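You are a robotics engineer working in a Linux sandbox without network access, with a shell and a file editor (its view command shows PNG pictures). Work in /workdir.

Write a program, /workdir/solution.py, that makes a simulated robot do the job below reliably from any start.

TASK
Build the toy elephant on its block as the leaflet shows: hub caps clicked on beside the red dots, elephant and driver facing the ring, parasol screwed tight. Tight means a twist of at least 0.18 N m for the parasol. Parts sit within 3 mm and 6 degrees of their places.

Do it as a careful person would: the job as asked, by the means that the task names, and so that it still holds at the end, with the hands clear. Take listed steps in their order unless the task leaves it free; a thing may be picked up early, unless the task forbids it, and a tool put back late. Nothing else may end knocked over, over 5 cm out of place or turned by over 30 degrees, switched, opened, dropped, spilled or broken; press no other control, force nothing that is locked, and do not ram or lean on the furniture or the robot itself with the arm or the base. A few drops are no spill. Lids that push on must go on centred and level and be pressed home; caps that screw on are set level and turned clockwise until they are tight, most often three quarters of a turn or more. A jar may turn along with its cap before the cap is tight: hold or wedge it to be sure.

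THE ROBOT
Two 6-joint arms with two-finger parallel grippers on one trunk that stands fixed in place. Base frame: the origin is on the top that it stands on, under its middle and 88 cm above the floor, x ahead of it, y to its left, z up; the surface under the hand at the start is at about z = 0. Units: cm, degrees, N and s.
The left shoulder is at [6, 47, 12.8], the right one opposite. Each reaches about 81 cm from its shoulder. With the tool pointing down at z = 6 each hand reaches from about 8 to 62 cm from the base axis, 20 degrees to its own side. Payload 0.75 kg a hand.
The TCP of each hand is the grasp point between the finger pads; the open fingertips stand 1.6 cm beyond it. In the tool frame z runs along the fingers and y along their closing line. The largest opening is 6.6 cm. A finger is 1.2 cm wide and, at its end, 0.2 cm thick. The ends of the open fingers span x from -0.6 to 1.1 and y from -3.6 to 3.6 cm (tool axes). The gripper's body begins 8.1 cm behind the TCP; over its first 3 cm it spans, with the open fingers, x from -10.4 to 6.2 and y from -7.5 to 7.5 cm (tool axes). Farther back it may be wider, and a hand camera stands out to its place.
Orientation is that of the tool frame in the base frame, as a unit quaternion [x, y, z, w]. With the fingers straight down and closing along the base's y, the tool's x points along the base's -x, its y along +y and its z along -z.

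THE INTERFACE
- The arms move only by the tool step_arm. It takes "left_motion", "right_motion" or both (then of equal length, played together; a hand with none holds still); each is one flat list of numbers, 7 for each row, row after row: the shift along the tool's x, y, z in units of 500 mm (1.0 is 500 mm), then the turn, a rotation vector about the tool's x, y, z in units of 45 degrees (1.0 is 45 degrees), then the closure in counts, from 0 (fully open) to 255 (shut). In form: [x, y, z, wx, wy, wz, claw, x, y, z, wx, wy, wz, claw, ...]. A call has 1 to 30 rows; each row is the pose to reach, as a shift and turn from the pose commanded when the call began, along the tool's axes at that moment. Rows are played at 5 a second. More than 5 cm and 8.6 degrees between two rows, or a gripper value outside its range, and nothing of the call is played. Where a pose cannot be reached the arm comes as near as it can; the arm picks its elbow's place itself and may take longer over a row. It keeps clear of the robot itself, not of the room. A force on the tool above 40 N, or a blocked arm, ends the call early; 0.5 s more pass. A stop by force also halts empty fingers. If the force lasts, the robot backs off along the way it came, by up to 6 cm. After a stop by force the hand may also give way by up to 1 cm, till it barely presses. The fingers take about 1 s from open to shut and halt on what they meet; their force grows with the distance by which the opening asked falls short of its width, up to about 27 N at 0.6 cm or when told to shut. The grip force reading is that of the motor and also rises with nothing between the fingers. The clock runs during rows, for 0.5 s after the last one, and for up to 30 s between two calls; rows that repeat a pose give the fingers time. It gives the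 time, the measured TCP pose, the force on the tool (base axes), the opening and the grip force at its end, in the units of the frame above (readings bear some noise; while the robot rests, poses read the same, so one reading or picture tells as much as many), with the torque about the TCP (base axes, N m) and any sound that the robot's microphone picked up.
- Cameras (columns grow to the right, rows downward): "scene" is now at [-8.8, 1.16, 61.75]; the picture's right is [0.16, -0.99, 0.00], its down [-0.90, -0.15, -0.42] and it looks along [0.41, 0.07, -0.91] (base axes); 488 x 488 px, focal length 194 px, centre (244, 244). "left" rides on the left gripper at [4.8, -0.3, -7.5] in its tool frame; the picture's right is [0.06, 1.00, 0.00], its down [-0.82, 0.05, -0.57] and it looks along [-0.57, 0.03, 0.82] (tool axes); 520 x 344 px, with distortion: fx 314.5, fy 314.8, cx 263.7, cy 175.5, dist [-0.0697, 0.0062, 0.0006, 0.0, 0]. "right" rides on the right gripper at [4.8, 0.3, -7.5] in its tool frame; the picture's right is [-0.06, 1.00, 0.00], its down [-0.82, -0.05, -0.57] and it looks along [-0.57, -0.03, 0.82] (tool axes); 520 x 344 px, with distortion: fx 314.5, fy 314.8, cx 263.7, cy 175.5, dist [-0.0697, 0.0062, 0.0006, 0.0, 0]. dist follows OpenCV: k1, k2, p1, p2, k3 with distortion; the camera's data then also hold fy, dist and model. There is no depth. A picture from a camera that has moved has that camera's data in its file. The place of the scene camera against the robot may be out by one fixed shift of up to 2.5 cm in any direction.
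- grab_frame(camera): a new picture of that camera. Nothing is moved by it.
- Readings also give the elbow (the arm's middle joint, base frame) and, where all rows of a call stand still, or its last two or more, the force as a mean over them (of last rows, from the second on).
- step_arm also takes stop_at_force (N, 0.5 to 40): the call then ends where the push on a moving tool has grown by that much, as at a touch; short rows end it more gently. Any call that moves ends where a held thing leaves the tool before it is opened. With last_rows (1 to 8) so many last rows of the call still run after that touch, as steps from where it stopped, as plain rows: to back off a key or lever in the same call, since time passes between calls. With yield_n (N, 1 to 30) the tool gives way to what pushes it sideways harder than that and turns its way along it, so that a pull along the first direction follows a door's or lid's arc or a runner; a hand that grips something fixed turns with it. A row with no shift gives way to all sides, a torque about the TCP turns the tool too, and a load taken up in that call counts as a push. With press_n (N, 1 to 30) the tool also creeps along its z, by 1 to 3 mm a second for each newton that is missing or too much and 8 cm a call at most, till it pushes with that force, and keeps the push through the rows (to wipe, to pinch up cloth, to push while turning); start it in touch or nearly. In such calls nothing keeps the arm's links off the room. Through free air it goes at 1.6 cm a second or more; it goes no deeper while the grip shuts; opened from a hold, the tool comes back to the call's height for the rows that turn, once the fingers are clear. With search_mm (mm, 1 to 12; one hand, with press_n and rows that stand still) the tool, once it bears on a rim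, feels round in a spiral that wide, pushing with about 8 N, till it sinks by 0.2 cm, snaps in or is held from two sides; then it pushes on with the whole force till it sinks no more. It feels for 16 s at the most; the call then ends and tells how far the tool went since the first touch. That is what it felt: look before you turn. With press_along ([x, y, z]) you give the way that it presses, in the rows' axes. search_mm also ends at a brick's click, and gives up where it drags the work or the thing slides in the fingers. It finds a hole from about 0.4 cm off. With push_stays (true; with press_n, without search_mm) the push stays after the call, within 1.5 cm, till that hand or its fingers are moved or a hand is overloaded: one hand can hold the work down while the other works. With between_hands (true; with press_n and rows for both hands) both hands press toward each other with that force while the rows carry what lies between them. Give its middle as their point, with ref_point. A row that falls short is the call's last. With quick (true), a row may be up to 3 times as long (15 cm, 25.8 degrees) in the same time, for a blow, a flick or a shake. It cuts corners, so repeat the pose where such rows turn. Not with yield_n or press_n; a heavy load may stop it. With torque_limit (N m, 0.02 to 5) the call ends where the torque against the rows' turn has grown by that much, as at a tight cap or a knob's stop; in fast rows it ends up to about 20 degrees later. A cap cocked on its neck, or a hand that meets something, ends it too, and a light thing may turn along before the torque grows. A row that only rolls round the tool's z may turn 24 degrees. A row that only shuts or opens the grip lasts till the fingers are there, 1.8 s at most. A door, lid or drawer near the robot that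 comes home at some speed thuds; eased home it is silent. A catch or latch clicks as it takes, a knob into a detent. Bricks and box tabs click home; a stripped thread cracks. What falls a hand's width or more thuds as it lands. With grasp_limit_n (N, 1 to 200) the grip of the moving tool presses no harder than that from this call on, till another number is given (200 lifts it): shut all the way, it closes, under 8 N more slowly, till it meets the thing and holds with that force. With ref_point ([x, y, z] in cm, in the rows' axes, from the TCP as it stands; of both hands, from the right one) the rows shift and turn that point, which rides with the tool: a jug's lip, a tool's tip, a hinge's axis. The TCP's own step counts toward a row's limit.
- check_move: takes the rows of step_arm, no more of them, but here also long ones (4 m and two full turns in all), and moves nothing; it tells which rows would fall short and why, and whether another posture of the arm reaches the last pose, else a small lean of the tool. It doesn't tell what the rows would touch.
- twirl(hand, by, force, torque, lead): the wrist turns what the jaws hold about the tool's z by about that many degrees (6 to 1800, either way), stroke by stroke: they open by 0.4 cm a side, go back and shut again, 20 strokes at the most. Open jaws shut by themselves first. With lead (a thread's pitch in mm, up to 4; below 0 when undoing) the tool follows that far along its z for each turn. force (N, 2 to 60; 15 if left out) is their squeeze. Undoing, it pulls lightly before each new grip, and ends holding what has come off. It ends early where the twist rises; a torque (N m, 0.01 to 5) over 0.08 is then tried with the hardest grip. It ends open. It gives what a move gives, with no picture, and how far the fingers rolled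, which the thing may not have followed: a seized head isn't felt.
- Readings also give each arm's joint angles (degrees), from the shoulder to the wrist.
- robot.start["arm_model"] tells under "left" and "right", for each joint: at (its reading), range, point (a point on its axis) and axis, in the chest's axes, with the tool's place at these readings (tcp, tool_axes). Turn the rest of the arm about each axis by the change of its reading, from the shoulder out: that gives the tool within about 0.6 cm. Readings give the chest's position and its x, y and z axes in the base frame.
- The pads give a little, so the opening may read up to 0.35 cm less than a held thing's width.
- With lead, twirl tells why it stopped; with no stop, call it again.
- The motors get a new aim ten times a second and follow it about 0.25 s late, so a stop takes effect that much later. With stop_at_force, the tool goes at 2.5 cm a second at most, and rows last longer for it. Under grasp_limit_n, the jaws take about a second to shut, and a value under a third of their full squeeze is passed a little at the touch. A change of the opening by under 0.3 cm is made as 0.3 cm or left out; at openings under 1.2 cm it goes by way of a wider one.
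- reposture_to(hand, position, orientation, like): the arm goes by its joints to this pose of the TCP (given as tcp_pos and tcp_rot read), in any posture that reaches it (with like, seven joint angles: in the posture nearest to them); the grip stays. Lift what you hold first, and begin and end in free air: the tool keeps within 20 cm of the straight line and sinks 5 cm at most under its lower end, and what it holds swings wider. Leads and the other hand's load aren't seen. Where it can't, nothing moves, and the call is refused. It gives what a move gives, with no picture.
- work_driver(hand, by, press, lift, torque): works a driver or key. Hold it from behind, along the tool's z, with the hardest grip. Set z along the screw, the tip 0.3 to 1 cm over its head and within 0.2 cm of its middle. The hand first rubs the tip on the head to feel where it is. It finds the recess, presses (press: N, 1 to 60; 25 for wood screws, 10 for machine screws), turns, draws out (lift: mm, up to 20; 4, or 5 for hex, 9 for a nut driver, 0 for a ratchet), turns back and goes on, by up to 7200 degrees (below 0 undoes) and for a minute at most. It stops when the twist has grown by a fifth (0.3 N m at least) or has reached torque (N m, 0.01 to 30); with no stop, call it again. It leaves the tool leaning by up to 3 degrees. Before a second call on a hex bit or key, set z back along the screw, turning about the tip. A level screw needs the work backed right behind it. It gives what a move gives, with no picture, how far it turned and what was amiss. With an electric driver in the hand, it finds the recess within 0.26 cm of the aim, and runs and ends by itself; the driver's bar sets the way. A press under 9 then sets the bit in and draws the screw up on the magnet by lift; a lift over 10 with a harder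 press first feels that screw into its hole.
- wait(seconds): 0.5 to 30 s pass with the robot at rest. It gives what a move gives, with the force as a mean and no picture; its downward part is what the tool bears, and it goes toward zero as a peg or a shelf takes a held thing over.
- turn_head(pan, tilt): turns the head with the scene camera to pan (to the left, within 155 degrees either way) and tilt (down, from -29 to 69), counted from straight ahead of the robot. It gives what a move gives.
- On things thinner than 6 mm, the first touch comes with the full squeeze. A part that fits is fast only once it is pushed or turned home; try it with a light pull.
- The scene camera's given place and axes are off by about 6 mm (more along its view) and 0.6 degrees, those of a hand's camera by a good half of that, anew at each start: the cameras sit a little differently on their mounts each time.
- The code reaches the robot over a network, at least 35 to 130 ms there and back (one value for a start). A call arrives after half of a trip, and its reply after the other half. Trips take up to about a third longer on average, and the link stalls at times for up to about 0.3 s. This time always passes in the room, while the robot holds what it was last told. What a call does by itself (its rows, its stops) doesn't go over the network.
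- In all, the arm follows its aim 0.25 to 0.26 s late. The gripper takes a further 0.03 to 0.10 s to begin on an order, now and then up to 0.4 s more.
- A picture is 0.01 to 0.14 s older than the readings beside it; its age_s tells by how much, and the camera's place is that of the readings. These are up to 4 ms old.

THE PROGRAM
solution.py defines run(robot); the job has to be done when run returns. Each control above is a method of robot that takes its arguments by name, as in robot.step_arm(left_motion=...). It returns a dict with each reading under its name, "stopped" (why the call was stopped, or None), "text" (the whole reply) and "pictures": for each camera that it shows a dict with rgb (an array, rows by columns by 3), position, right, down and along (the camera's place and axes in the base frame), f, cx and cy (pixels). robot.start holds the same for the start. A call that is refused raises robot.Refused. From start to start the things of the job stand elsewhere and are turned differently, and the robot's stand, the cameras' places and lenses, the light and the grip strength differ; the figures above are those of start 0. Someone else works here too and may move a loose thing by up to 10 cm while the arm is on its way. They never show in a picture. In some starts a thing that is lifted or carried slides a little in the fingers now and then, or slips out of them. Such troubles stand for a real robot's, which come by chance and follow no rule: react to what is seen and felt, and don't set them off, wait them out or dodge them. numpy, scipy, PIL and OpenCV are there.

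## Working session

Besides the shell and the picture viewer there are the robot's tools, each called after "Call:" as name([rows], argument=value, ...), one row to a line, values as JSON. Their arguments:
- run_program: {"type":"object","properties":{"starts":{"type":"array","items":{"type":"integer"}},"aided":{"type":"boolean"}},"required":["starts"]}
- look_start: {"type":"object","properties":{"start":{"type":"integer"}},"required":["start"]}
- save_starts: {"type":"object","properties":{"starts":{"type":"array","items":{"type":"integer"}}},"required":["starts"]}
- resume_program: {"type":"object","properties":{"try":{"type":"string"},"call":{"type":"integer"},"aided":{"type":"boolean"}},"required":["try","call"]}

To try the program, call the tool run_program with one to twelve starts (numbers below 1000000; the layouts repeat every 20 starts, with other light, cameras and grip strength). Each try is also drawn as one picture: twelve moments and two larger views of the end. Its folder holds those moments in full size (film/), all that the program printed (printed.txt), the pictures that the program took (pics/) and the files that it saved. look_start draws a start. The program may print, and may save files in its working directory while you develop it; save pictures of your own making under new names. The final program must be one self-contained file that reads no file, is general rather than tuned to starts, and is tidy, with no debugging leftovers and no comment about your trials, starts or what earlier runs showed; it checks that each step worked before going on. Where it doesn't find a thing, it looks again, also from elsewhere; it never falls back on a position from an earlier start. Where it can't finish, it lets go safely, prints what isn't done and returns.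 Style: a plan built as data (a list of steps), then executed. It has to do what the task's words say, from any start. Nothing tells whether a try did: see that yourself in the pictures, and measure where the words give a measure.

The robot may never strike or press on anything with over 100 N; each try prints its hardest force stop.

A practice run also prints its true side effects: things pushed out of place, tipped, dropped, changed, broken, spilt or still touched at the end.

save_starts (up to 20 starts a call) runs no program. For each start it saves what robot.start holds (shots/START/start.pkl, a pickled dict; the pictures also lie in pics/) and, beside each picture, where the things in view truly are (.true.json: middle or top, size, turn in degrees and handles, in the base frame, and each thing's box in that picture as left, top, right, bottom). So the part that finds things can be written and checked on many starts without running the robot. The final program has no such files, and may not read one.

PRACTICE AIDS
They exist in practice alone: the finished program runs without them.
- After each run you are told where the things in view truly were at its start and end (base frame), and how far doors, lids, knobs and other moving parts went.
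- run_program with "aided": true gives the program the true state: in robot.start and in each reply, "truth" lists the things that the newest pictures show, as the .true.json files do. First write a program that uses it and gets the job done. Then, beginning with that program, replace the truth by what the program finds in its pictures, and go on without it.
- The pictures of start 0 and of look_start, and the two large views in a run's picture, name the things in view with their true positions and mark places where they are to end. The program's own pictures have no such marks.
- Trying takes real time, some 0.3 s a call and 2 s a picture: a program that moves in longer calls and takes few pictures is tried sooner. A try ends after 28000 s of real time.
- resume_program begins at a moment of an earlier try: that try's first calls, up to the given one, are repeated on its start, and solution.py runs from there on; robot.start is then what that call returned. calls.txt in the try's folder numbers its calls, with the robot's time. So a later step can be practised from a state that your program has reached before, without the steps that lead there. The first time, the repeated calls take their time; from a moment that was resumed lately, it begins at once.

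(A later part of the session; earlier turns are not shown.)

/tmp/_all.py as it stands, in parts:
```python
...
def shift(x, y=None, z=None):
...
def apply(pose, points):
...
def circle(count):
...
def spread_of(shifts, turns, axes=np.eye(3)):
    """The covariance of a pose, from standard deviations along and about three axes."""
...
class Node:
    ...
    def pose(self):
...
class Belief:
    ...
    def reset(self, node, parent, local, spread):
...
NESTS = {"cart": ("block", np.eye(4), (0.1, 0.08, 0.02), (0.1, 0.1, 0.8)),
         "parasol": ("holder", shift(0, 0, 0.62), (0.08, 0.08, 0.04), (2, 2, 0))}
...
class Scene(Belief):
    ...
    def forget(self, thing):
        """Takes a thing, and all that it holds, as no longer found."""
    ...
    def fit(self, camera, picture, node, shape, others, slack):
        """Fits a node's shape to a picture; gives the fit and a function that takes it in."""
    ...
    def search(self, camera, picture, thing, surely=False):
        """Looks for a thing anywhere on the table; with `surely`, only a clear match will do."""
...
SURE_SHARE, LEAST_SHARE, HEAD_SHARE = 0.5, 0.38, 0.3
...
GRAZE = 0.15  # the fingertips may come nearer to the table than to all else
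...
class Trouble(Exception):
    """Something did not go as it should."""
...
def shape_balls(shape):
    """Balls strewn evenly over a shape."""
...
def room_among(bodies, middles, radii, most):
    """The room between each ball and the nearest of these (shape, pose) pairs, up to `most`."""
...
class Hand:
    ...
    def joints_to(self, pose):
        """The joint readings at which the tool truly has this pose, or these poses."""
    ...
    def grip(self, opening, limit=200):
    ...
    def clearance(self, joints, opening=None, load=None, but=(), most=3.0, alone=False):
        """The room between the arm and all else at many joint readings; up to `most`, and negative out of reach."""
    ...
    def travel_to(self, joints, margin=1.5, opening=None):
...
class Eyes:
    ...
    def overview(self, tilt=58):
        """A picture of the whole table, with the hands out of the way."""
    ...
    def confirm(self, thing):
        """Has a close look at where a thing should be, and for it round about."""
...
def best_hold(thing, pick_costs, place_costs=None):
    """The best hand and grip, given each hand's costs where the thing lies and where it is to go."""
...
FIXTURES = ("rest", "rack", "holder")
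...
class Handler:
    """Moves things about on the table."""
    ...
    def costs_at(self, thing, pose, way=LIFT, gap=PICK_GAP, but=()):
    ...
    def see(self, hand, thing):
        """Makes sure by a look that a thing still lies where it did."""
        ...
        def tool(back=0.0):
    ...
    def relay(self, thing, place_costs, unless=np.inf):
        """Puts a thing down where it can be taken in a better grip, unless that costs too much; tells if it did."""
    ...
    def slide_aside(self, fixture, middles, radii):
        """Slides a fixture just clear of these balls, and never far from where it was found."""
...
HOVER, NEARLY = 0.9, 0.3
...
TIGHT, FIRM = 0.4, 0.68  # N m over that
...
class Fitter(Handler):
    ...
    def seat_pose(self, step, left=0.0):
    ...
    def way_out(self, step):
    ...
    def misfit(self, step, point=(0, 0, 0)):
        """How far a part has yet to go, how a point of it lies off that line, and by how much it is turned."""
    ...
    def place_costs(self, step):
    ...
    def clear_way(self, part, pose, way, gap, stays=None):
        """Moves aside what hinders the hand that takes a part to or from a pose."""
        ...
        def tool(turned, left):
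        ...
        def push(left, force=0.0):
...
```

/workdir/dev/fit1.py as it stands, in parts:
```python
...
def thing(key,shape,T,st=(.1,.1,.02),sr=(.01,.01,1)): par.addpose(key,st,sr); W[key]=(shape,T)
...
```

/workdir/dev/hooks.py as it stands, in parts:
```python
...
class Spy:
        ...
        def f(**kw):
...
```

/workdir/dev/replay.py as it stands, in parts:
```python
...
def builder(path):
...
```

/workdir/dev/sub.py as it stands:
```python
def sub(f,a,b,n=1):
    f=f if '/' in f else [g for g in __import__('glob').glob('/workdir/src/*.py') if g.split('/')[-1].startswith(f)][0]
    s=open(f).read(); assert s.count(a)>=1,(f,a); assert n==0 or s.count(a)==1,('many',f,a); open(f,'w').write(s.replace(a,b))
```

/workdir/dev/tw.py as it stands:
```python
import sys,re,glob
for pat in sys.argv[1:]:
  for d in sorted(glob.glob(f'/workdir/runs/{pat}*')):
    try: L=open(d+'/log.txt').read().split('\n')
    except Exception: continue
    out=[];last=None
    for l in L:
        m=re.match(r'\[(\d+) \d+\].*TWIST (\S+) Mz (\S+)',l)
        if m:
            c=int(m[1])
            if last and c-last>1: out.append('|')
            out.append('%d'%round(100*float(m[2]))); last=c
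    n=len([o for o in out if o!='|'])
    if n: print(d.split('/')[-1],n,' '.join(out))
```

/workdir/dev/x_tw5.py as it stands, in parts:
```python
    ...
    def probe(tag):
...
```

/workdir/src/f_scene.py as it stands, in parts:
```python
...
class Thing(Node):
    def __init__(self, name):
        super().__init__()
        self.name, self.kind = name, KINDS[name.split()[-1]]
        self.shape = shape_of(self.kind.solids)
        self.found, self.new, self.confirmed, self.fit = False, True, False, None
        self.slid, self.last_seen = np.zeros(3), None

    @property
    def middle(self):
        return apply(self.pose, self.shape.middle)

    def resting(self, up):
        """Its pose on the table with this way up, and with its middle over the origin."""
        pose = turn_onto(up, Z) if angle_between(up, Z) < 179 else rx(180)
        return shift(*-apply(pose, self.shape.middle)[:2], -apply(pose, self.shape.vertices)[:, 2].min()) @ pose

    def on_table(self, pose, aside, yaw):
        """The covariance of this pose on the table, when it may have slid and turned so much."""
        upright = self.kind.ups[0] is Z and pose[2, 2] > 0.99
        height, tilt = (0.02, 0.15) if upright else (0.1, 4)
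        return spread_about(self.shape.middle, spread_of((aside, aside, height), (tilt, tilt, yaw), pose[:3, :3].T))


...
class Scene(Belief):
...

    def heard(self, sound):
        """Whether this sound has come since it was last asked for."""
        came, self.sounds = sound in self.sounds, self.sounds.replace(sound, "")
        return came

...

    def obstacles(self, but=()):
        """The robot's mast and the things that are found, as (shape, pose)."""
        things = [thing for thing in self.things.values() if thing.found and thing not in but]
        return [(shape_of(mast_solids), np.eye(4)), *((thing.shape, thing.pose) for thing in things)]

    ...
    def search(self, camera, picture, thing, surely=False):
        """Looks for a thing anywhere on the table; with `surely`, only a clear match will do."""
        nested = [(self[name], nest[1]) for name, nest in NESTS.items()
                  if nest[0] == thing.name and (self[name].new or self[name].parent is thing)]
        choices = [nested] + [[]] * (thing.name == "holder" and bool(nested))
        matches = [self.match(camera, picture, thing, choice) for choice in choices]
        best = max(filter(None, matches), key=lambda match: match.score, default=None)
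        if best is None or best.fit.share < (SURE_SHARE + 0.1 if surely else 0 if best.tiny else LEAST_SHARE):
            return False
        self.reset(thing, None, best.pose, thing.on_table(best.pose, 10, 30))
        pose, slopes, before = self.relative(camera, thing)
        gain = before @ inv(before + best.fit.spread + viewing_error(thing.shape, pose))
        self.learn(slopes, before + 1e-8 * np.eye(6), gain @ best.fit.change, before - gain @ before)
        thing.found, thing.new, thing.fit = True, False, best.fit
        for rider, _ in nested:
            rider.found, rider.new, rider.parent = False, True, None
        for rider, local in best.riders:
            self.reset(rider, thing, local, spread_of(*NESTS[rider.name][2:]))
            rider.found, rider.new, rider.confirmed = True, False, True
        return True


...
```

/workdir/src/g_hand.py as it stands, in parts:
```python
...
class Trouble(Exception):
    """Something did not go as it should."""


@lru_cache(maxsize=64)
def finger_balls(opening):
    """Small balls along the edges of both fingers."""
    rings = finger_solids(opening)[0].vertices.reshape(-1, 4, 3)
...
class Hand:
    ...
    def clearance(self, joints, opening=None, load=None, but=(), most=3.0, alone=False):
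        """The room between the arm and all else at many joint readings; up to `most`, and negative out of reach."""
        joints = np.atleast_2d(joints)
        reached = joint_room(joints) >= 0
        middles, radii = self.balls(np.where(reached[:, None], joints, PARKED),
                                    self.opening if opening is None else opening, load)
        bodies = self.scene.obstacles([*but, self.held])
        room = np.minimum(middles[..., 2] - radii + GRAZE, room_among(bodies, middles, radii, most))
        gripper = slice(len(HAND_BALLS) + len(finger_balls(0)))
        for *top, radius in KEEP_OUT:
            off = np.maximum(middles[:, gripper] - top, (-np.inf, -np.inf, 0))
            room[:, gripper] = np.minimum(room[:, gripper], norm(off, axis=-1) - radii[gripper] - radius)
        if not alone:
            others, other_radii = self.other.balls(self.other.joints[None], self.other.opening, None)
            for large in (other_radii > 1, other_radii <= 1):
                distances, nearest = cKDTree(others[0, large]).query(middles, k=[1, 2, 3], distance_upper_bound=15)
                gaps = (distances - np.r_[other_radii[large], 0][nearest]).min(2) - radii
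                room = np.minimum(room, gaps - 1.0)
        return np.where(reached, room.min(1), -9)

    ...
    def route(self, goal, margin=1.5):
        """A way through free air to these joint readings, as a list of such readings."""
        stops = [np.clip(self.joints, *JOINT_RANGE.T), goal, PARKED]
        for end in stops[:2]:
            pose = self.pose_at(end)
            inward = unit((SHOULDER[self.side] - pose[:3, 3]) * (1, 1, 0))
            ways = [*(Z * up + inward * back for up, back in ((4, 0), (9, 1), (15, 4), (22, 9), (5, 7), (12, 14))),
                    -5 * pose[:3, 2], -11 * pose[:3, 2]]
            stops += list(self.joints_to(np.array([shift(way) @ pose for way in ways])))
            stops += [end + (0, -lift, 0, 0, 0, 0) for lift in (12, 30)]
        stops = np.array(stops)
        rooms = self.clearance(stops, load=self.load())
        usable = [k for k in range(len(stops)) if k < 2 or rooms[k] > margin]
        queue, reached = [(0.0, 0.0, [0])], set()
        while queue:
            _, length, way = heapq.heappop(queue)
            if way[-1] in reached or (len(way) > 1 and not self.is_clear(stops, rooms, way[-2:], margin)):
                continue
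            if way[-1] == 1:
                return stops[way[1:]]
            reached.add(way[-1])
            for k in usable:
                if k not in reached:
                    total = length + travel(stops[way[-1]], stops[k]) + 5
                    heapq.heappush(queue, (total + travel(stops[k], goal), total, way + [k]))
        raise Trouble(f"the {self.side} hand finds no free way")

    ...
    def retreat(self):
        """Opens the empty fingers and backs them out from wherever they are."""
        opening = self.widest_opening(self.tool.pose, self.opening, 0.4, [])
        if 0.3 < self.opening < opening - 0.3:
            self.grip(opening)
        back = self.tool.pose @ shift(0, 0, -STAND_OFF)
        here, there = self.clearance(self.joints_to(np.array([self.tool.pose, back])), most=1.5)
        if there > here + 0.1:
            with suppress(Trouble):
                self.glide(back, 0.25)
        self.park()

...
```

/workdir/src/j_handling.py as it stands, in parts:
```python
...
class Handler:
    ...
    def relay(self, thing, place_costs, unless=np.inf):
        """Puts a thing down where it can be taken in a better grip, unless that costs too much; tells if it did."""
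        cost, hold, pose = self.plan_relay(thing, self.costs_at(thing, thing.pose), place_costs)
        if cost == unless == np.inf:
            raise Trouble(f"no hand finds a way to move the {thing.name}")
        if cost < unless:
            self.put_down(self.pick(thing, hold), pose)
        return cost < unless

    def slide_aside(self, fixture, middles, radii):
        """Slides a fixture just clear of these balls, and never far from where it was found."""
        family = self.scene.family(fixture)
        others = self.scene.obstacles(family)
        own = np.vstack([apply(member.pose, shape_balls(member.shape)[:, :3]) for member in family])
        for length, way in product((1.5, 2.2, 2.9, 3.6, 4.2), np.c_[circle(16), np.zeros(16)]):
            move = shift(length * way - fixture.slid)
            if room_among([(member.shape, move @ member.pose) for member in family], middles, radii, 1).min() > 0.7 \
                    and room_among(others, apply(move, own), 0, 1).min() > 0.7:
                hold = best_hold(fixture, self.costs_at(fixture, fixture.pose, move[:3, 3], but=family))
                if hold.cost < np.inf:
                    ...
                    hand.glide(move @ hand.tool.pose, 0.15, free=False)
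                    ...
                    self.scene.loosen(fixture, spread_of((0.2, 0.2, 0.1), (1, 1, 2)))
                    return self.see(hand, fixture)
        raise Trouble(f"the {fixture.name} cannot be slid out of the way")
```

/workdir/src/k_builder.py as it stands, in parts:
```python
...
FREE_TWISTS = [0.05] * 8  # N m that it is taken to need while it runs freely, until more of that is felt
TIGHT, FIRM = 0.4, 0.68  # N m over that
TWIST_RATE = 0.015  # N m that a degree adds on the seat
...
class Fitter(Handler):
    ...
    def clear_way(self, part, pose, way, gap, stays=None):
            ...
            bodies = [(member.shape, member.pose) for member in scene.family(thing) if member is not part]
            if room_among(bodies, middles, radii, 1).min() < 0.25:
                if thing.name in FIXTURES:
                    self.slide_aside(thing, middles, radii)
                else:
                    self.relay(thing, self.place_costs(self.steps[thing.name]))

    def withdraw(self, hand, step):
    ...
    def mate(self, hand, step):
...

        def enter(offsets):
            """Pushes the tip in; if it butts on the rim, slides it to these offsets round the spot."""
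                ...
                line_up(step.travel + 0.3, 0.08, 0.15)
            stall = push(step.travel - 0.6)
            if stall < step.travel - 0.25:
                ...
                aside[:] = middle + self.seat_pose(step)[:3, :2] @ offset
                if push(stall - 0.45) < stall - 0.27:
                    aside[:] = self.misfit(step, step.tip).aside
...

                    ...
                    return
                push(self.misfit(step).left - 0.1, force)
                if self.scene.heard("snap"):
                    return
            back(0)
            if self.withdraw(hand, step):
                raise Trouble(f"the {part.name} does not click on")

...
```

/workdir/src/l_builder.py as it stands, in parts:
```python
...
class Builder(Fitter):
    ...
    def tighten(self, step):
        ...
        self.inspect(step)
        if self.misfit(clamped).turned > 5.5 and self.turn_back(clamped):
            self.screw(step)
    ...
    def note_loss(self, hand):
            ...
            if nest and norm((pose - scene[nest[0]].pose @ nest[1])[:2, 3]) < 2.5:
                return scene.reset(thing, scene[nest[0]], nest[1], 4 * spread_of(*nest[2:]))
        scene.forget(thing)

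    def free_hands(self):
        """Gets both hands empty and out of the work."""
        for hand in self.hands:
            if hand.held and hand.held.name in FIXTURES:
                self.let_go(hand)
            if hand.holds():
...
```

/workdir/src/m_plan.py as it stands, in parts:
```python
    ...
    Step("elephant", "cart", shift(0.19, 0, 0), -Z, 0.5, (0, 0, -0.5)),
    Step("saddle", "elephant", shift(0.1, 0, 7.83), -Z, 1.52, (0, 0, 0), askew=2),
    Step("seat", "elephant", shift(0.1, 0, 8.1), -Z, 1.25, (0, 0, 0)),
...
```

```bash
cd /workdir; python3 - <<'E'
exec(open('/workdir/dev/sub.py').read())
# wall
sub('f_', '''    def heard(self, sound):''', '''    @property
    def wall(self):
        """How far ahead the wall is, before which the leaflet stands."""
        return self["leaflet"].pose[0, 3] + 9.5 if self["leaflet"].found else np.inf

    def heard(self, sound):''')
sub('g_', '''        bodies = self.scene.obstacles([*but, self.held])
        room = np.minimum(middles[..., 2] - radii + GRAZE, room_among(bodies, middles, radii, most))
''', '''        room = np.minimum(np.minimum(middles[..., 2] + GRAZE, self.scene.wall - middles[..., 0]) - radii,
                          room_among(self.scene.obstacles([*but, self.held]), middles, radii, most))
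''')
# no way
sub('g_', '''    """Something did not go as it should."""
''', '''    """Something did not go as it should."""


class NoWay(Trouble):
    """No free way leads to a goal."""
''')
sub('g_', 'raise Trouble(f"the {self.side} hand finds no free way")', 'raise NoWay(f"the {self.side} hand finds no free way")')
sub('h_', '''            with suppress(Trouble):
                hand.travel_to(joints, 2.0''', '''            with suppress(NoWay):
                hand.travel_to(joints, 2.0''')
# search
sub('f_', '''        if best is None or best.fit.share < (SURE_SHARE + 0.1 if surely else 0 if best.tiny else LEAST_SHARE):
            return False
''', '''        if best is None or best.fit.share < (0 if best.tiny else LEAST_SHARE) \\
                or surely and (best.fit.share < SURE_SHARE + 0.1 or best.fit.points < 60):
            return False
''')
sub('h_', '''        scene.forget(thing)
        picture = self.overview()
        if scene.search(self.head''', '''        scene.forget(thing)
        if thing.name in NESTS and thing.last_seen is None and scene[NESTS[thing.name][0]].found:
            scene.nest(thing, 4)
            if self.confirm(thing):
                return
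        picture = self.overview()
        if scene.search(self.head''')
sub('f_', '''    def obstacles(self, but=()):''', '''    def nest(self, part, doubt=1):
        """Takes a part to lie in its place in its fixture."""
        fixture, pose, *play = NESTS[part.name]
        self.reset(part, self[fixture], pose, doubt * spread_of(*play))
        part.found, part.new = True, False

    def obstacles(self, but=()):''')
sub('f_', '''        for rider, local in best.riders:
            self.reset(rider, thing, local, spread_of(*NESTS[rider.name][2:]))
            rider.found, rider.new, rider.confirmed = True, False, True
''', '''        for rider, _ in best.riders:
            self.nest(rider)
            rider.confirmed = True
''')
sub('l_', '''return scene.reset(thing, scene[nest[0]], nest[1], 4 * spread_of(*nest[2:]))''', '''return scene.nest(thing, 4)''')
# clearing the way
sub('k_', '''            if room_among(bodies, middles, radii, 1).min() < 0.25:
                if thing.name in FIXTURES:
                    self.slide_aside(thing, middles, radii)
                else:
                    self.relay(thing, self.place_costs(self.steps[thing.name]))
''', '''            room = room_among(bodies, middles, radii, 1).min()
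            if room < 0.25:
                moved = self.slide_aside(thing, middles, radii) if thing.name in FIXTURES \\
                    else self.relay(thing, self.place_costs(self.steps[thing.name]))
                if not moved and room < 0.05:
                    raise Trouble(f"the {thing.name} cannot be moved out of the way")
''')
sub('j_', '''        if cost == unless == np.inf:
            raise Trouble(f"no hand finds a way to move the {thing.name}")
''', '')
sub('j_', '''"""Slides a fixture just clear of these balls, and never far from where it was found."""''', '''"""Slides a fixture just clear of these balls, and never far from where it was found; tells if it could."""''')
sub('j_', '''                    return self.see(hand, fixture)
        raise Trouble(f"the {fixture.name} cannot be slid out of the way")
''', '''                    self.see(hand, fixture)
                    return True
        return False
''')
# blocked pushes
sub('k_', '''        def enter(offsets):''', '''        def probe(left):
            if hand.clearance(hand.joints_to(tool(NEARLY)), alone=True)[0] < -0.2:
                raise Trouble(f"the {part.name} has turned in the fingers")
            left = push(left)
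            if hand.reply["stopped"]:
                raise Trouble(f"the {part.name} is blocked on its way in")
            return left

        def enter(offsets):''')
sub('k_', "stall = push(step.travel - 0.6)", "stall = probe(step.travel - 0.6)")
sub('k_', "if push(stall - 0.45) < stall - 0.27:", "if probe(stall - 0.45) < stall - 0.27:")
sub('k_', '''                push(self.misfit(step).left - 0.1, force)
                if self.scene.heard("snap"):
                    return
''', '''                push(self.misfit(step).left - 0.1, force)
                if self.scene.heard("snap"):
                    return
                if hand.reply["stopped"]:
                    break
''')
E
cat > /tmp/t9.py <<'E'
exec(open('/workdir/dev/replay.py').read())
b=builder('/workdir/runs/053_start109/states/3.pkl'); sc=b.scene
def sl(self,fixture,middles,radii):
        family = self.scene.family(fixture)
        others = self.scene.obstacles(family)
        own = np.vstack([apply(member.pose, shape_balls(member.shape)[:, :3]) for member in family])
        for length, way in product((1.5, 2.2, 2.9, 3.6, 4.2), np.c_[circle(16), np.zeros(16)]):
            move = shift(length * way - fixture.slid)
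            a=room_among([(member.shape, move @ member.pose) for member in family], middles, radii, 1).min(); c=room_among(others, apply(move, own), 0, 1).min()
            if a>0.35: print(length,way.round(1),round(a,2),round(c,2),best_hold(fixture, self.costs_at(fixture, fixture.pose, move[:3, 3], but=family)).cost)
Handler.slide_aside=sl
st=b.steps['front wheel']; b.clear_way(sc[st.part], b.seat_pose(st, NEARLY), b.way_out(st), st.gap)
E
python3 /tmp/t9.py
```

```text
4.2 [-0.9 -0.4  0. ] 0.49 1.0 1.5159519207602354
```

```bash
cd /workdir; for d in runs/053_* runs/048_* runs/051_*; do echo -n "${d:5} "; grep 'PICK parasol' $d/log.txt | tail -1 | cut -d']' -f2 | cut -c14-60 | tr '\n' ' '; grep -c TWIST $d/log.txt | tr '\n' ' '; grep -E 'DONE (seat|saddle|elephant)' $d/log.txt | cut -d']' -f2 | cut -c7- | tr '\n' ' ';  grep TWIST $d/log.txt | tail -1 | grep -o 'TWIST.*' | cut -c1-11; echo; done | grep .
```

```text
053_start108  left cost 2.6 lean -10 z [ 0.17 -0.04 -0.98 61 elephant [0.   0.12 1.21 saddle [0.12 0.1  2.92 seat [0.19 0.07 0.76 TWIST 0.46 
053_start109 0 
053_start110  right cost 4.0 lean -30 z [-0.1   0.48 -0.87 61 elephant [0.09 0.09 0.58 saddle [0.04 0.09 1.09 seat [0.22 0.08 0.45 TWIST 0.54 
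053_start111  right cost 2.4 lean -10 z [-0.18  0.05 -0.98 67 elephant [-0.01  0.03  0.75 saddle [0.04 0.06 1.94 seat [0.03 0.07 0.3  TWIST 0.89 
053_start112  right cost 2.4 lean -10 z [-0.05  0.16 -0.99 68 elephant [0.02 0.05 0.85 saddle [0.06 0.05 1.93 seat [0.1  0.06 0.52 TWIST 0.76 
053_start113  right cost 2.4 lean -10 z [-0.07  0.17 -0.98 69 elephant [0.06 0.08 0.72 saddle [0.08 0.06 1.72 seat [0.13 0.07 0.59 TWIST 0.80 
053_start114  right cost 4.0 lean -30 z [-0.15  0.48 -0.87 62 elephant [-0.    0.07  0.78 saddle [0.06 0.06 2.03 seat [0.19 0.1  0.41 TWIST 0.43 
053_start115  right cost 3.9 lean -20 z [-0.    0.34 -0.94 64 elephant [-0.01  0.07  0.94 saddle [0.   0.08 2.02 seat [0.17 0.14 0.36 TWIST 0.94 
048_start100  left cost 2.4 lean -10 z [ 0.07 -0.16 -0.99 80 elephant [0.04 0.09 1.43 saddle [0.06 0.1  2.78 seat [0.07 0.17 0.38 TWIST 0.65 
048_start101  left cost 2.4 lean -10 z [ 0.05 -0.16 -0.99 79 elephant [0.01 0.02 0.48 saddle [0.02 0.19 3.05 seat [0.12 0.07 0.35 TWIST 0.53 
048_start102 0 elephant [0.01 0.04 0.98 saddle [0.05 0.11 2.9  seat [0.09 0.07 0.42 
048_start103  left cost 2.8 lean -10 z [ 0.17 -0.03 -0.99 80 elephant [-0.03  0.07  1.47 saddle [0.04 0.09 3.13 seat [0.07 0.15 0.6  TWIST 0.47 
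048_start104  right cost 3.9 lean -20 z [-0.    0.34 -0.94 80 elephant [0.12 0.05 1.11 saddle [0.08 0.12 3.03 seat [0.13 0.11 0.36 TWIST 0.49 
048_start105  right cost 4.0 lean -20 z [-0.05  0.33 -0.94 102 elephant [0.2  0.11 0.69 saddle [0.06 0.08 2.83 seat [0.17 0.04 0.39 TWIST 0.75 
048_start106  right cost 2.4 lean -10 z [-0.14  0.09 -0.99 83 elephant [0.1  0.13 2.1  saddle [0.06 0.07 3.56 seat [0.11 0.1  0.5  TWIST 0.57 
048_start107  left cost 2.7 lean -10 z [ 0.17 -0.04 -0.99 78 elephant [0.01 0.11 1.82 saddle [0.02 0.09 3.39 seat [0.14 0.14 0.96 TWIST 0.49 
051_start102  right cost 4.0 lean -30 z [-0.09  0.49 -0.87 61 TWIST 0.60 
```

```bash
cd /workdir; for d in runs/0{27,29,30,31,34,37}_*; do n=$(grep -c TWIST $d/log.txt); [ $n -gt 0 ] && echo "${d:5} $(grep 'PICK parasol' $d/log.txt | tail -1 | cut -d']' -f2 | cut -c14-38) $n $(grep TWIST $d/log.txt | tail -9 | grep -o 'TWIST [^ ]*' | cut -c7- | tr '\n' ' ')"; done; cat runs/050_start105/printed.txt | head -40
```

```text
027_start23  left cost 2.9 lean -10 z 74 0.10 0.08 -0.00 -0.00 0.06 0.05 0.09 0.09 0.41 
031_start45  right cost 3.9 lean -20  78 0.01 0.08 0.12 0.05 0.10 0.09 0.15 0.15 0.26 
031_start46  right cost 2.4 lean -10  74 0.03 0.05 0.01 0.05 -0.02 0.01 0.11 0.17 0.33 
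031_start47  left cost 2.8 lean -10 z 74 0.06 -0.01 0.01 -0.01 0.02 0.03 0.08 0.12 0.41 
031_start51  right cost 2.4 lean -10  74 0.04 0.09 0.09 0.14 0.13 0.08 0.21 0.17 0.34 
034_start29  right cost 2.4 lean -10  74 0.04 0.02 0.03 0.05 0.00 0.03 0.07 0.07 0.28 
034_start30  right cost 4.0 lean -30  63 -0.05 -0.02 -0.05 -0.04 -0.03 -0.09 0.13 0.07 0.21 
034_start34  right cost 4.0 lean -30  75 -0.04 -0.04 -0.04 -0.04 -0.07 -0.02 -0.11 0.07 0.49 
034_start35  right cost 3.9 lean -20  60 -0.10 0.01 0.00 0.06 -0.01 0.06 0.16 0.16 0.23 
034_start36  right cost 3.8 lean -20  74 0.05 0.03 0.04 -0.01 0.06 -0.01 0.05 0.08 0.35 
034_start37  right cost 2.4 lean -10  74 0.07 0.06 -0.00 0.02 -0.01 0.07 0.09 0.12 0.42 
037_start20  left cost 2.4 lean -10 z 74 -0.02 -0.03 -0.03 0.07 0.12 0.10 0.17 0.22 0.38 
037_start24  right cost 3.8 lean -20  75 -0.04 -0.06 0.01 -0.00 -0.01 -0.03 -0.03 0.16 0.49 
037_start27  left cost 2.8 lean -10 z 74 0.02 0.07 0.02 0.02 0.02 0.05 0.08 0.14 0.26 
037_start28  left cost 2.6 lean -10 z 77 0.01 0.02 0.07 0.02 0.08 0.08 0.08 0.20 0.24 
037_start32  right cost 2.4 lean -10  74 0.01 0.06 -0.03 0.02 0.01 0.03 0.03 0.07 0.37 
037_start33  right cost 2.4 lean -10  75 0.04 -0.03 0.05 -0.02 0.06 0.07 0.04 0.22 0.47 
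037_start38  left cost 2.4 lean -10 z 74 0.00 -0.04 -0.04 -0.02 0.05 0.04 0.10 0.13 0.29 
037_start39  right cost 2.4 lean -10  78 0.02 0.06 0.09 0.13 0.05 0.14 0.26 0.26 0.30 
1520 T0.25 Mz0.25 el -93 sa 2 se 108 pa -74
1520 T0.02 Mz0.07 el -93 sa 2 se 108 pa -74
1576 T0.33 Mz0.39 el -94 sa 1 se 107 pa -126
1584 T0.41 Mz0.43 el -94 sa 0 se 106 pa -133
1592 T0.56 Mz0.60 el -95 sa 0 se 105 pa -139
1592 T-0.03 Mz-0.09 el -95 sa 0 se 105 pa -139

  File "solution.py", line 2247, in carry_out
    self.tighten(step)
    ~~~~~~~~~~~~^^^^^^
  File "solution.py", line 2393, in g
    r = f(self, *a, **k)
  File "solution.py", line 2225, in tighten
    tight = self.screw(step)
  File "solution.py", line 2525, in _screw
    raise KeyError
KeyError
```

```bash
cd /workdir; python3 dev/tw.py 048_start105 | rev | cut -c1-170 | rev; head -30 runs/049_start105/printed.txt; ls runs/04[0-7]_start39/printed.txt; tail -22 runs/046_start39/printed.txt | cut -c1-150; tail -22 runs/047_start39/printed.txt | cut -c1-150
```

```text
1440 T0.27 Mz0.22 el -93 sa 2 se 109 pa -2
1448 T0.18 Mz0.13 el -93 sa 2 se 109 pa -10
1456 T0.28 Mz0.17 el -93 sa 2 se 109 pa -18
1464 T0.20 Mz0.14 el -93 sa 2 se 109 pa -26
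1472 T0.21 Mz0.14 el -93 sa 2 se 108 pa -34
1480 T0.19 Mz0.12 el -93 sa 2 se 108 pa -42
1488 T0.28 Mz0.17 el -93 sa 1 se 107 pa -50
1496 T0.19 Mz0.19 el -93 sa 1 se 107 pa -58
1504 T0.17 Mz0.21 el -93 sa 1 se 107 pa -66
1512 T0.19 Mz0.23 el -93 sa 0 se 106 pa -74
1520 T0.16 Mz0.30 el -93 sa 0 se 105 pa -82
1528 T0.21 Mz0.31 el -93 sa -1 se 105 pa -90
1536 T0.26 Mz0.37 el -93 sa -1 se 104 pa -94
1540 T0.17 Mz0.32 el -93 sa -2 se 103 pa -101
1548 T0.16 Mz0.30 el -93 sa -2 se 102 pa -109
1556 T0.22 Mz0.37 el -94 sa -3 se 101 pa -115
1564 T0.37 Mz0.45 el -94 sa -4 se 100 pa -123
1572 T0.39 Mz0.44 el -95 sa -4 se 99 pa -129
1580 T0.53 Mz0.57 el -95 sa -5 se 98 pa -137
1588 T0.58 Mz0.60 el -95 sa -5 se 97 pa -143
1596 T0.71 Mz0.70 el -95 sa -6 se 96 pa -150
1604 T0.87 Mz0.94 el -95 sa -7 se 95 pa -156
turn back 7.673701083309503 el -95 sa -6 se 95 pa -156
Setback: no hand finds a grip on the saddle.
1612 T0.88 Mz0.92 el -95 sa -8 se 93 pa -160
turn back 8.61169294354557 el -95 sa -7 se 94 pa -160
Setback: no hand finds a grip on the saddle.
1620 T0.88 Mz0.95 el -95 sa -8 se 92 pa -162
turn back 9.480090973880955 el -95 sa -8 se 92 pa -163
Setback: no hand finds a grip on the saddle.
runs/040_start39/printed.txt
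runs/041_start39/printed.txt
runs/042_start39/printed.txt
runs/043_start39/printed.txt
runs/044_start39/printed.txt
runs/045_start39/printed.txt
runs/046_start39/printed.txt
runs/047_start39/printed.txt

 18.30 18.27 18.27 70:H(18.30,10.00) 40:H(18.30,10.00) 10:free(18.77,10.03) -20:free(18.60,10.03) 
 18.27 18.27 18.27 70:H(18.30,10.00) 40:H(18.60,10.33) 10:free(18.60,10.03) -20:free(18.53,10.03) 
 18.30 18.27 18.27 70:H(18.30,10.00) 40:H(18.30,10.00) 10:free(19.03,10.03) -20:H(18.37,10.03) 
 18.33 18.27 18.27 70:H(18.30,10.00) 40:H(18.60,10.30) 10:free(18.63,10.03) -20:free(18.50,10.03) 
 18.30 18.27 18.27 70:H(18.30,10.00) 40:H(18.33,10.07) 10:free(18.60,10.03) -20:free(18.53,10.00) 
 18.33 18.30 18.27 70:H(18.30,10.00) 40:H(18.73,10.43) 10:free(18.70,10.03) -20:free(18.60,10.03)
undone ['parasol'] calls 796
first 1460:0.12 1480:0.11 1500:0.11 1520:0.15
again 1460:0.15 1480:0.17 1500:0.19 1520:0.23
[('saddle', [28.1, -2.1, 12.0]), ('d seat', [28.1, -2.0, 14.8]), ('arasol', [28.1, -2.1, 17.9])]
seat 1460:0.13 1480:0.15 1500:0.15 1520:0.20
[('saddle', [28.1, -2.0, 12.0]), ('d seat', [28.1, -2.0, 14.8]), ('arasol', [28.1, -2.0, 17.9])]
saddle 1460:0.12 1480:0.18 1500:0.16 1520:0.20
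undone [] calls 827bash: rev: command not found
bash: rev: command not found
Exception ignored on flushing sys.stdout:
BrokenPipeError: [Errno 32] Broken pipe
```

```bash
cd /workdir; python3 - <<'E'
exec(open('/workdir/dev/sub.py').read())
sub('k_', "TIGHT, FIRM = 0.4, 0.68", "TIGHT, FIRM = 0.4, 0.58")
sub('l_', "turned > 5.5 and", "turned > 5 and")
sub('m_', "askew=2)", "askew=2.5)")
E
cat > /tmp/t10.py <<'E'
exec(open('/workdir/dev/replay.py').read())
for d in sorted(glob.glob('/workdir/runs/048_*')+glob.glob('/workdir/runs/053_*')+glob.glob('/workdir/runs/037_*')):
    fs=sorted((f for f in glob.glob(d+'/states/*.pkl') if f.split('/')[-1][0].isdigit()),key=lambda f:int(f.split('/')[-1][:-4]))
    b=builder(fs[-1]); p=b.scene['saddle']
    if 'parasol' not in b.done: continue
    h=best_hold(p,b.costs_at(p,p.pose,0.1*Z)); print(d[-12:],b.scene['cart'].pose[:2,3].round(0),h.hand.side,round(h.cost,1),h.grip.width,(p.pose@h.turned@h.grip.pose)[:3,2].round(2))
E
python3 /tmp/t10.py
```

```text
/037_start20 [22.  3.] left 1.7 5.6 [-0.64  0.01 -0.77]
/037_start24 [37. -2.] left 8.6 4.0 [-0.07 -0.64 -0.76]
/037_start27 [33.  3.] left 8.5 4.0 [-0.04 -0.64 -0.77]
/037_start28 [33.  3.] left 8.5 4.0 [-0.06 -0.64 -0.77]
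/037_start32 [33. -7.] left 8.2 4.0 [-0.05 -0.64 -0.76]
/037_start33 [28. -2.] right 8.6 4.0 [ 0.04  0.64 -0.77]
/037_start38 [28.  3.] left 8.4 4.0 [-0.01 -0.34 -0.94]
/037_start39 [27. -2.] right 7.2 5.6 [-0.64  0.06 -0.77]
048_start100 [22.  3.] left 1.9 5.6 [-0.64  0.03 -0.77]
048_start101 [22.  3.] left 1.5 5.6 [-0.64  0.02 -0.77]
048_start103 [33.  3.] right 8.2 4.0 [ 0.03  0.64 -0.77]
048_start104 [37. -2.] right 8.4 4.0 [ 0.01  0.64 -0.77]
048_start105 [38. -2.] left 8.8 4.0 [-0.13 -0.63 -0.76]
048_start106 [23. -2.] right 2.6 5.6 [-0.64  0.01 -0.77]
048_start107 [33.  3.] right 8.3 4.0 [ 0.02  0.64 -0.77]
053_start108 [33.  3.] right 8.3 4.0 [ 0.03  0.64 -0.77]
053_start110 [38. -1.] left 8.2 4.0 [-0.04 -0.65 -0.76]
053_start111 [23. -2.] right 1.5 5.6 [-0.63  0.1  -0.77]
053_start112 [33. -7.] left 8.2 4.0 [-0.08 -0.64 -0.76]
053_start113 [28. -2.] right 3.8 5.6 [-0.64  0.09 -0.77]
053_start114 [38. -2.] right 8.0 4.0 [ 0.03  0.63 -0.77]
053_start115 [38. -2.] left 7.9 4.0 [-0.09 -0.64 -0.76]
```

```bash
cd /workdir; ls; ls src dev; wc -l src/*; awk 'length>120 {print FILENAME": "FNR}' src/*; diff -r /tmp/src_ctx12_a src | head -400
```

```text
dev
pics
runs
shots
solution.py
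src
start0
dev:
an1.py
an2.py
an3.py
ba.py
base0.py
build.py
caps.py
chk.py
crop.py
dry.py
dryall.sh
ent.py
fall.py
fit1.pkl
fit1.py
fric.py
gba.py
hooks.py
kin0.py
kinerr.py
kinfit.py
lg.sh
lib.py
m_cart.py
m_finger.py
mk.py
ov.sh
plot.py
refine.py
relook.py
replay.py
shape0.pkl
sheet.py
show.py
slidein.py
stiff.py
sub.py
t_search.py
topview.py
tr.py
truescene.py
tune.py
tw.py
x_feel.py
x_hyst.py
x_job.py
x_leaf.py
x_reach.py
x_settle.py
x_survey.py
x_tb.py
x_torque.py
x_tw.py
x_tw2.py
x_tw3.py
x_tw4.py
x_tw5.py
x_tw6.py
zoom.py

src:
a_geometry.py
b_shapes.py
c_kinematics.py
c_models.py
d_vision.py
e_belief.py
f_scene.py
g_hand.py
h_eyes.py
i_grips.py
j_handling.py
k_builder.py
l_builder.py
m_plan.py
    88 src/a_geometry.py
   118 src/b_shapes.py
    65 src/c_kinematics.py
   159 src/c_models.py
   241 src/d_vision.py
   194 src/e_belief.py
   259 src/f_scene.py
   345 src/g_hand.py
   155 src/h_eyes.py
    92 src/i_grips.py
   195 src/j_handling.py
   321 src/k_builder.py
   160 src/l_builder.py
    21 src/m_plan.py
  2413 total
diff -r /tmp/src_ctx12_a/f_scene.py src/f_scene.py
78a79,83
>     @property
>     def wall(self):
>         """How far ahead the wall is, before which the leaflet stands."""
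>         return self["leaflet"].pose[0, 3] + 9.5 if self["leaflet"].found else np.inf
> 
93a99,104
>     def nest(self, part, doubt=1):
>         """Takes a part to lie in its place in its fixture."""
>         fixture, pose, *play = NESTS[part.name]
>         self.reset(part, self[fixture], pose, doubt * spread_of(*play))
>         part.found, part.new = True, False
> 
205c216,217
<         if best is None or best.fit.share < (SURE_SHARE + 0.1 if surely else 0 if best.tiny else LEAST_SHARE):
---
>         if best is None or best.fit.share < (0 if best.tiny else LEAST_SHARE) \
>                 or surely and (best.fit.share < SURE_SHARE + 0.1 or best.fit.points < 60):
214,216c226,228
<         for rider, local in best.riders:
<             self.reset(rider, thing, local, spread_of(*NESTS[rider.name][2:]))
<             rider.found, rider.new, rider.confirmed = True, False, True
---
>         for rider, _ in best.riders:
>             self.nest(rider)
>             rider.confirmed = True
diff -r /tmp/src_ctx12_a/g_hand.py src/g_hand.py
20a21,24
> class NoWay(Trouble):
>     """No free way leads to a goal."""
> 
> 
233,234c237,238
<         bodies = self.scene.obstacles([*but, self.held])
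<         room = np.minimum(middles[..., 2] - radii + GRAZE, room_among(bodies, middles, radii, most))
---
>         room = np.minimum(np.minimum(middles[..., 2] + GRAZE, self.scene.wall - middles[..., 0]) - radii,
>                           room_among(self.scene.obstacles([*but, self.held]), middles, radii, most))
279c283
<         raise Trouble(f"the {self.side} hand finds no free way")
---
>         raise NoWay(f"the {self.side} hand finds no free way")
diff -r /tmp/src_ctx12_a/h_eyes.py src/h_eyes.py
65c65
<             with suppress(Trouble):
---
>             with suppress(NoWay):
131a132,135
>         if thing.name in NESTS and thing.last_seen is None and scene[NESTS[thing.name][0]].found:
>             scene.nest(thing, 4)
>             if self.confirm(thing):
>                 return
diff -r /tmp/src_ctx12_a/j_handling.py src/j_handling.py
172,173d171
<         if cost == unless == np.inf:
<             raise Trouble(f"no hand finds a way to move the {thing.name}")
179c177
<         """Slides a fixture just clear of these balls, and never far from where it was found."""
---
>         """Slides a fixture just clear of these balls, and never far from where it was found; tells if it could."""
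193,194c191,193
<                     return self.see(hand, fixture)
<         raise Trouble(f"the {fixture.name} cannot be slid out of the way")
---
>                     self.see(hand, fixture)
>                     return True
>         return False
diff -r /tmp/src_ctx12_a/k_builder.py src/k_builder.py
16c16
< TIGHT, FIRM = 0.4, 0.68  # N m over that
---
> TIGHT, FIRM = 0.4, 0.58  # N m over that
80,84c80,85
<             if room_among(bodies, middles, radii, 1).min() < 0.25:
<                 if thing.name in FIXTURES:
<                     self.slide_aside(thing, middles, radii)
<                 else:
<                     self.relay(thing, self.place_costs(self.steps[thing.name]))
---
>             room = room_among(bodies, middles, radii, 1).min()
>             if room < 0.25:
>                 moved = self.slide_aside(thing, middles, radii) if thing.name in FIXTURES \
>                     else self.relay(thing, self.place_costs(self.steps[thing.name]))
>                 if not moved and room < 0.05:
>                     raise Trouble(f"the {thing.name} cannot be moved out of the way")
189a191,198
>         def probe(left):
>             if hand.clearance(hand.joints_to(tool(NEARLY)), alone=True)[0] < -0.2:
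>                 raise Trouble(f"the {part.name} has turned in the fingers")
>             left = push(left)
>             if hand.reply["stopped"]:
>                 raise Trouble(f"the {part.name} is blocked on its way in")
>             return left
> 
196c205
<             stall = push(step.travel - 0.6)
---
>             stall = probe(step.travel - 0.6)
202c211
<                 if push(stall - 0.45) < stall - 0.27:
---
>                 if probe(stall - 0.45) < stall - 0.27:
233a243,244
>                 if hand.reply["stopped"]:
>                     break
diff -r /tmp/src_ctx12_a/l_builder.py src/l_builder.py
52c52
<         if self.misfit(clamped).turned > 5.5 and self.turn_back(clamped):
---
>         if self.misfit(clamped).turned > 5 and self.turn_back(clamped):
88c88
<                 return scene.reset(thing, scene[nest[0]], nest[1], 4 * spread_of(*nest[2:]))
---
>                 return scene.nest(thing, 4)
diff -r /tmp/src_ctx12_a/m_plan.py src/m_plan.py
11c11
<     Step("saddle", "elephant", shift(0.1, 0, 7.83), -Z, 1.52, (0, 0, 0), askew=2),
---
>     Step("saddle", "elephant", shift(0.1, 0, 7.83), -Z, 1.52, (0, 0, 0), askew=2.5),
```

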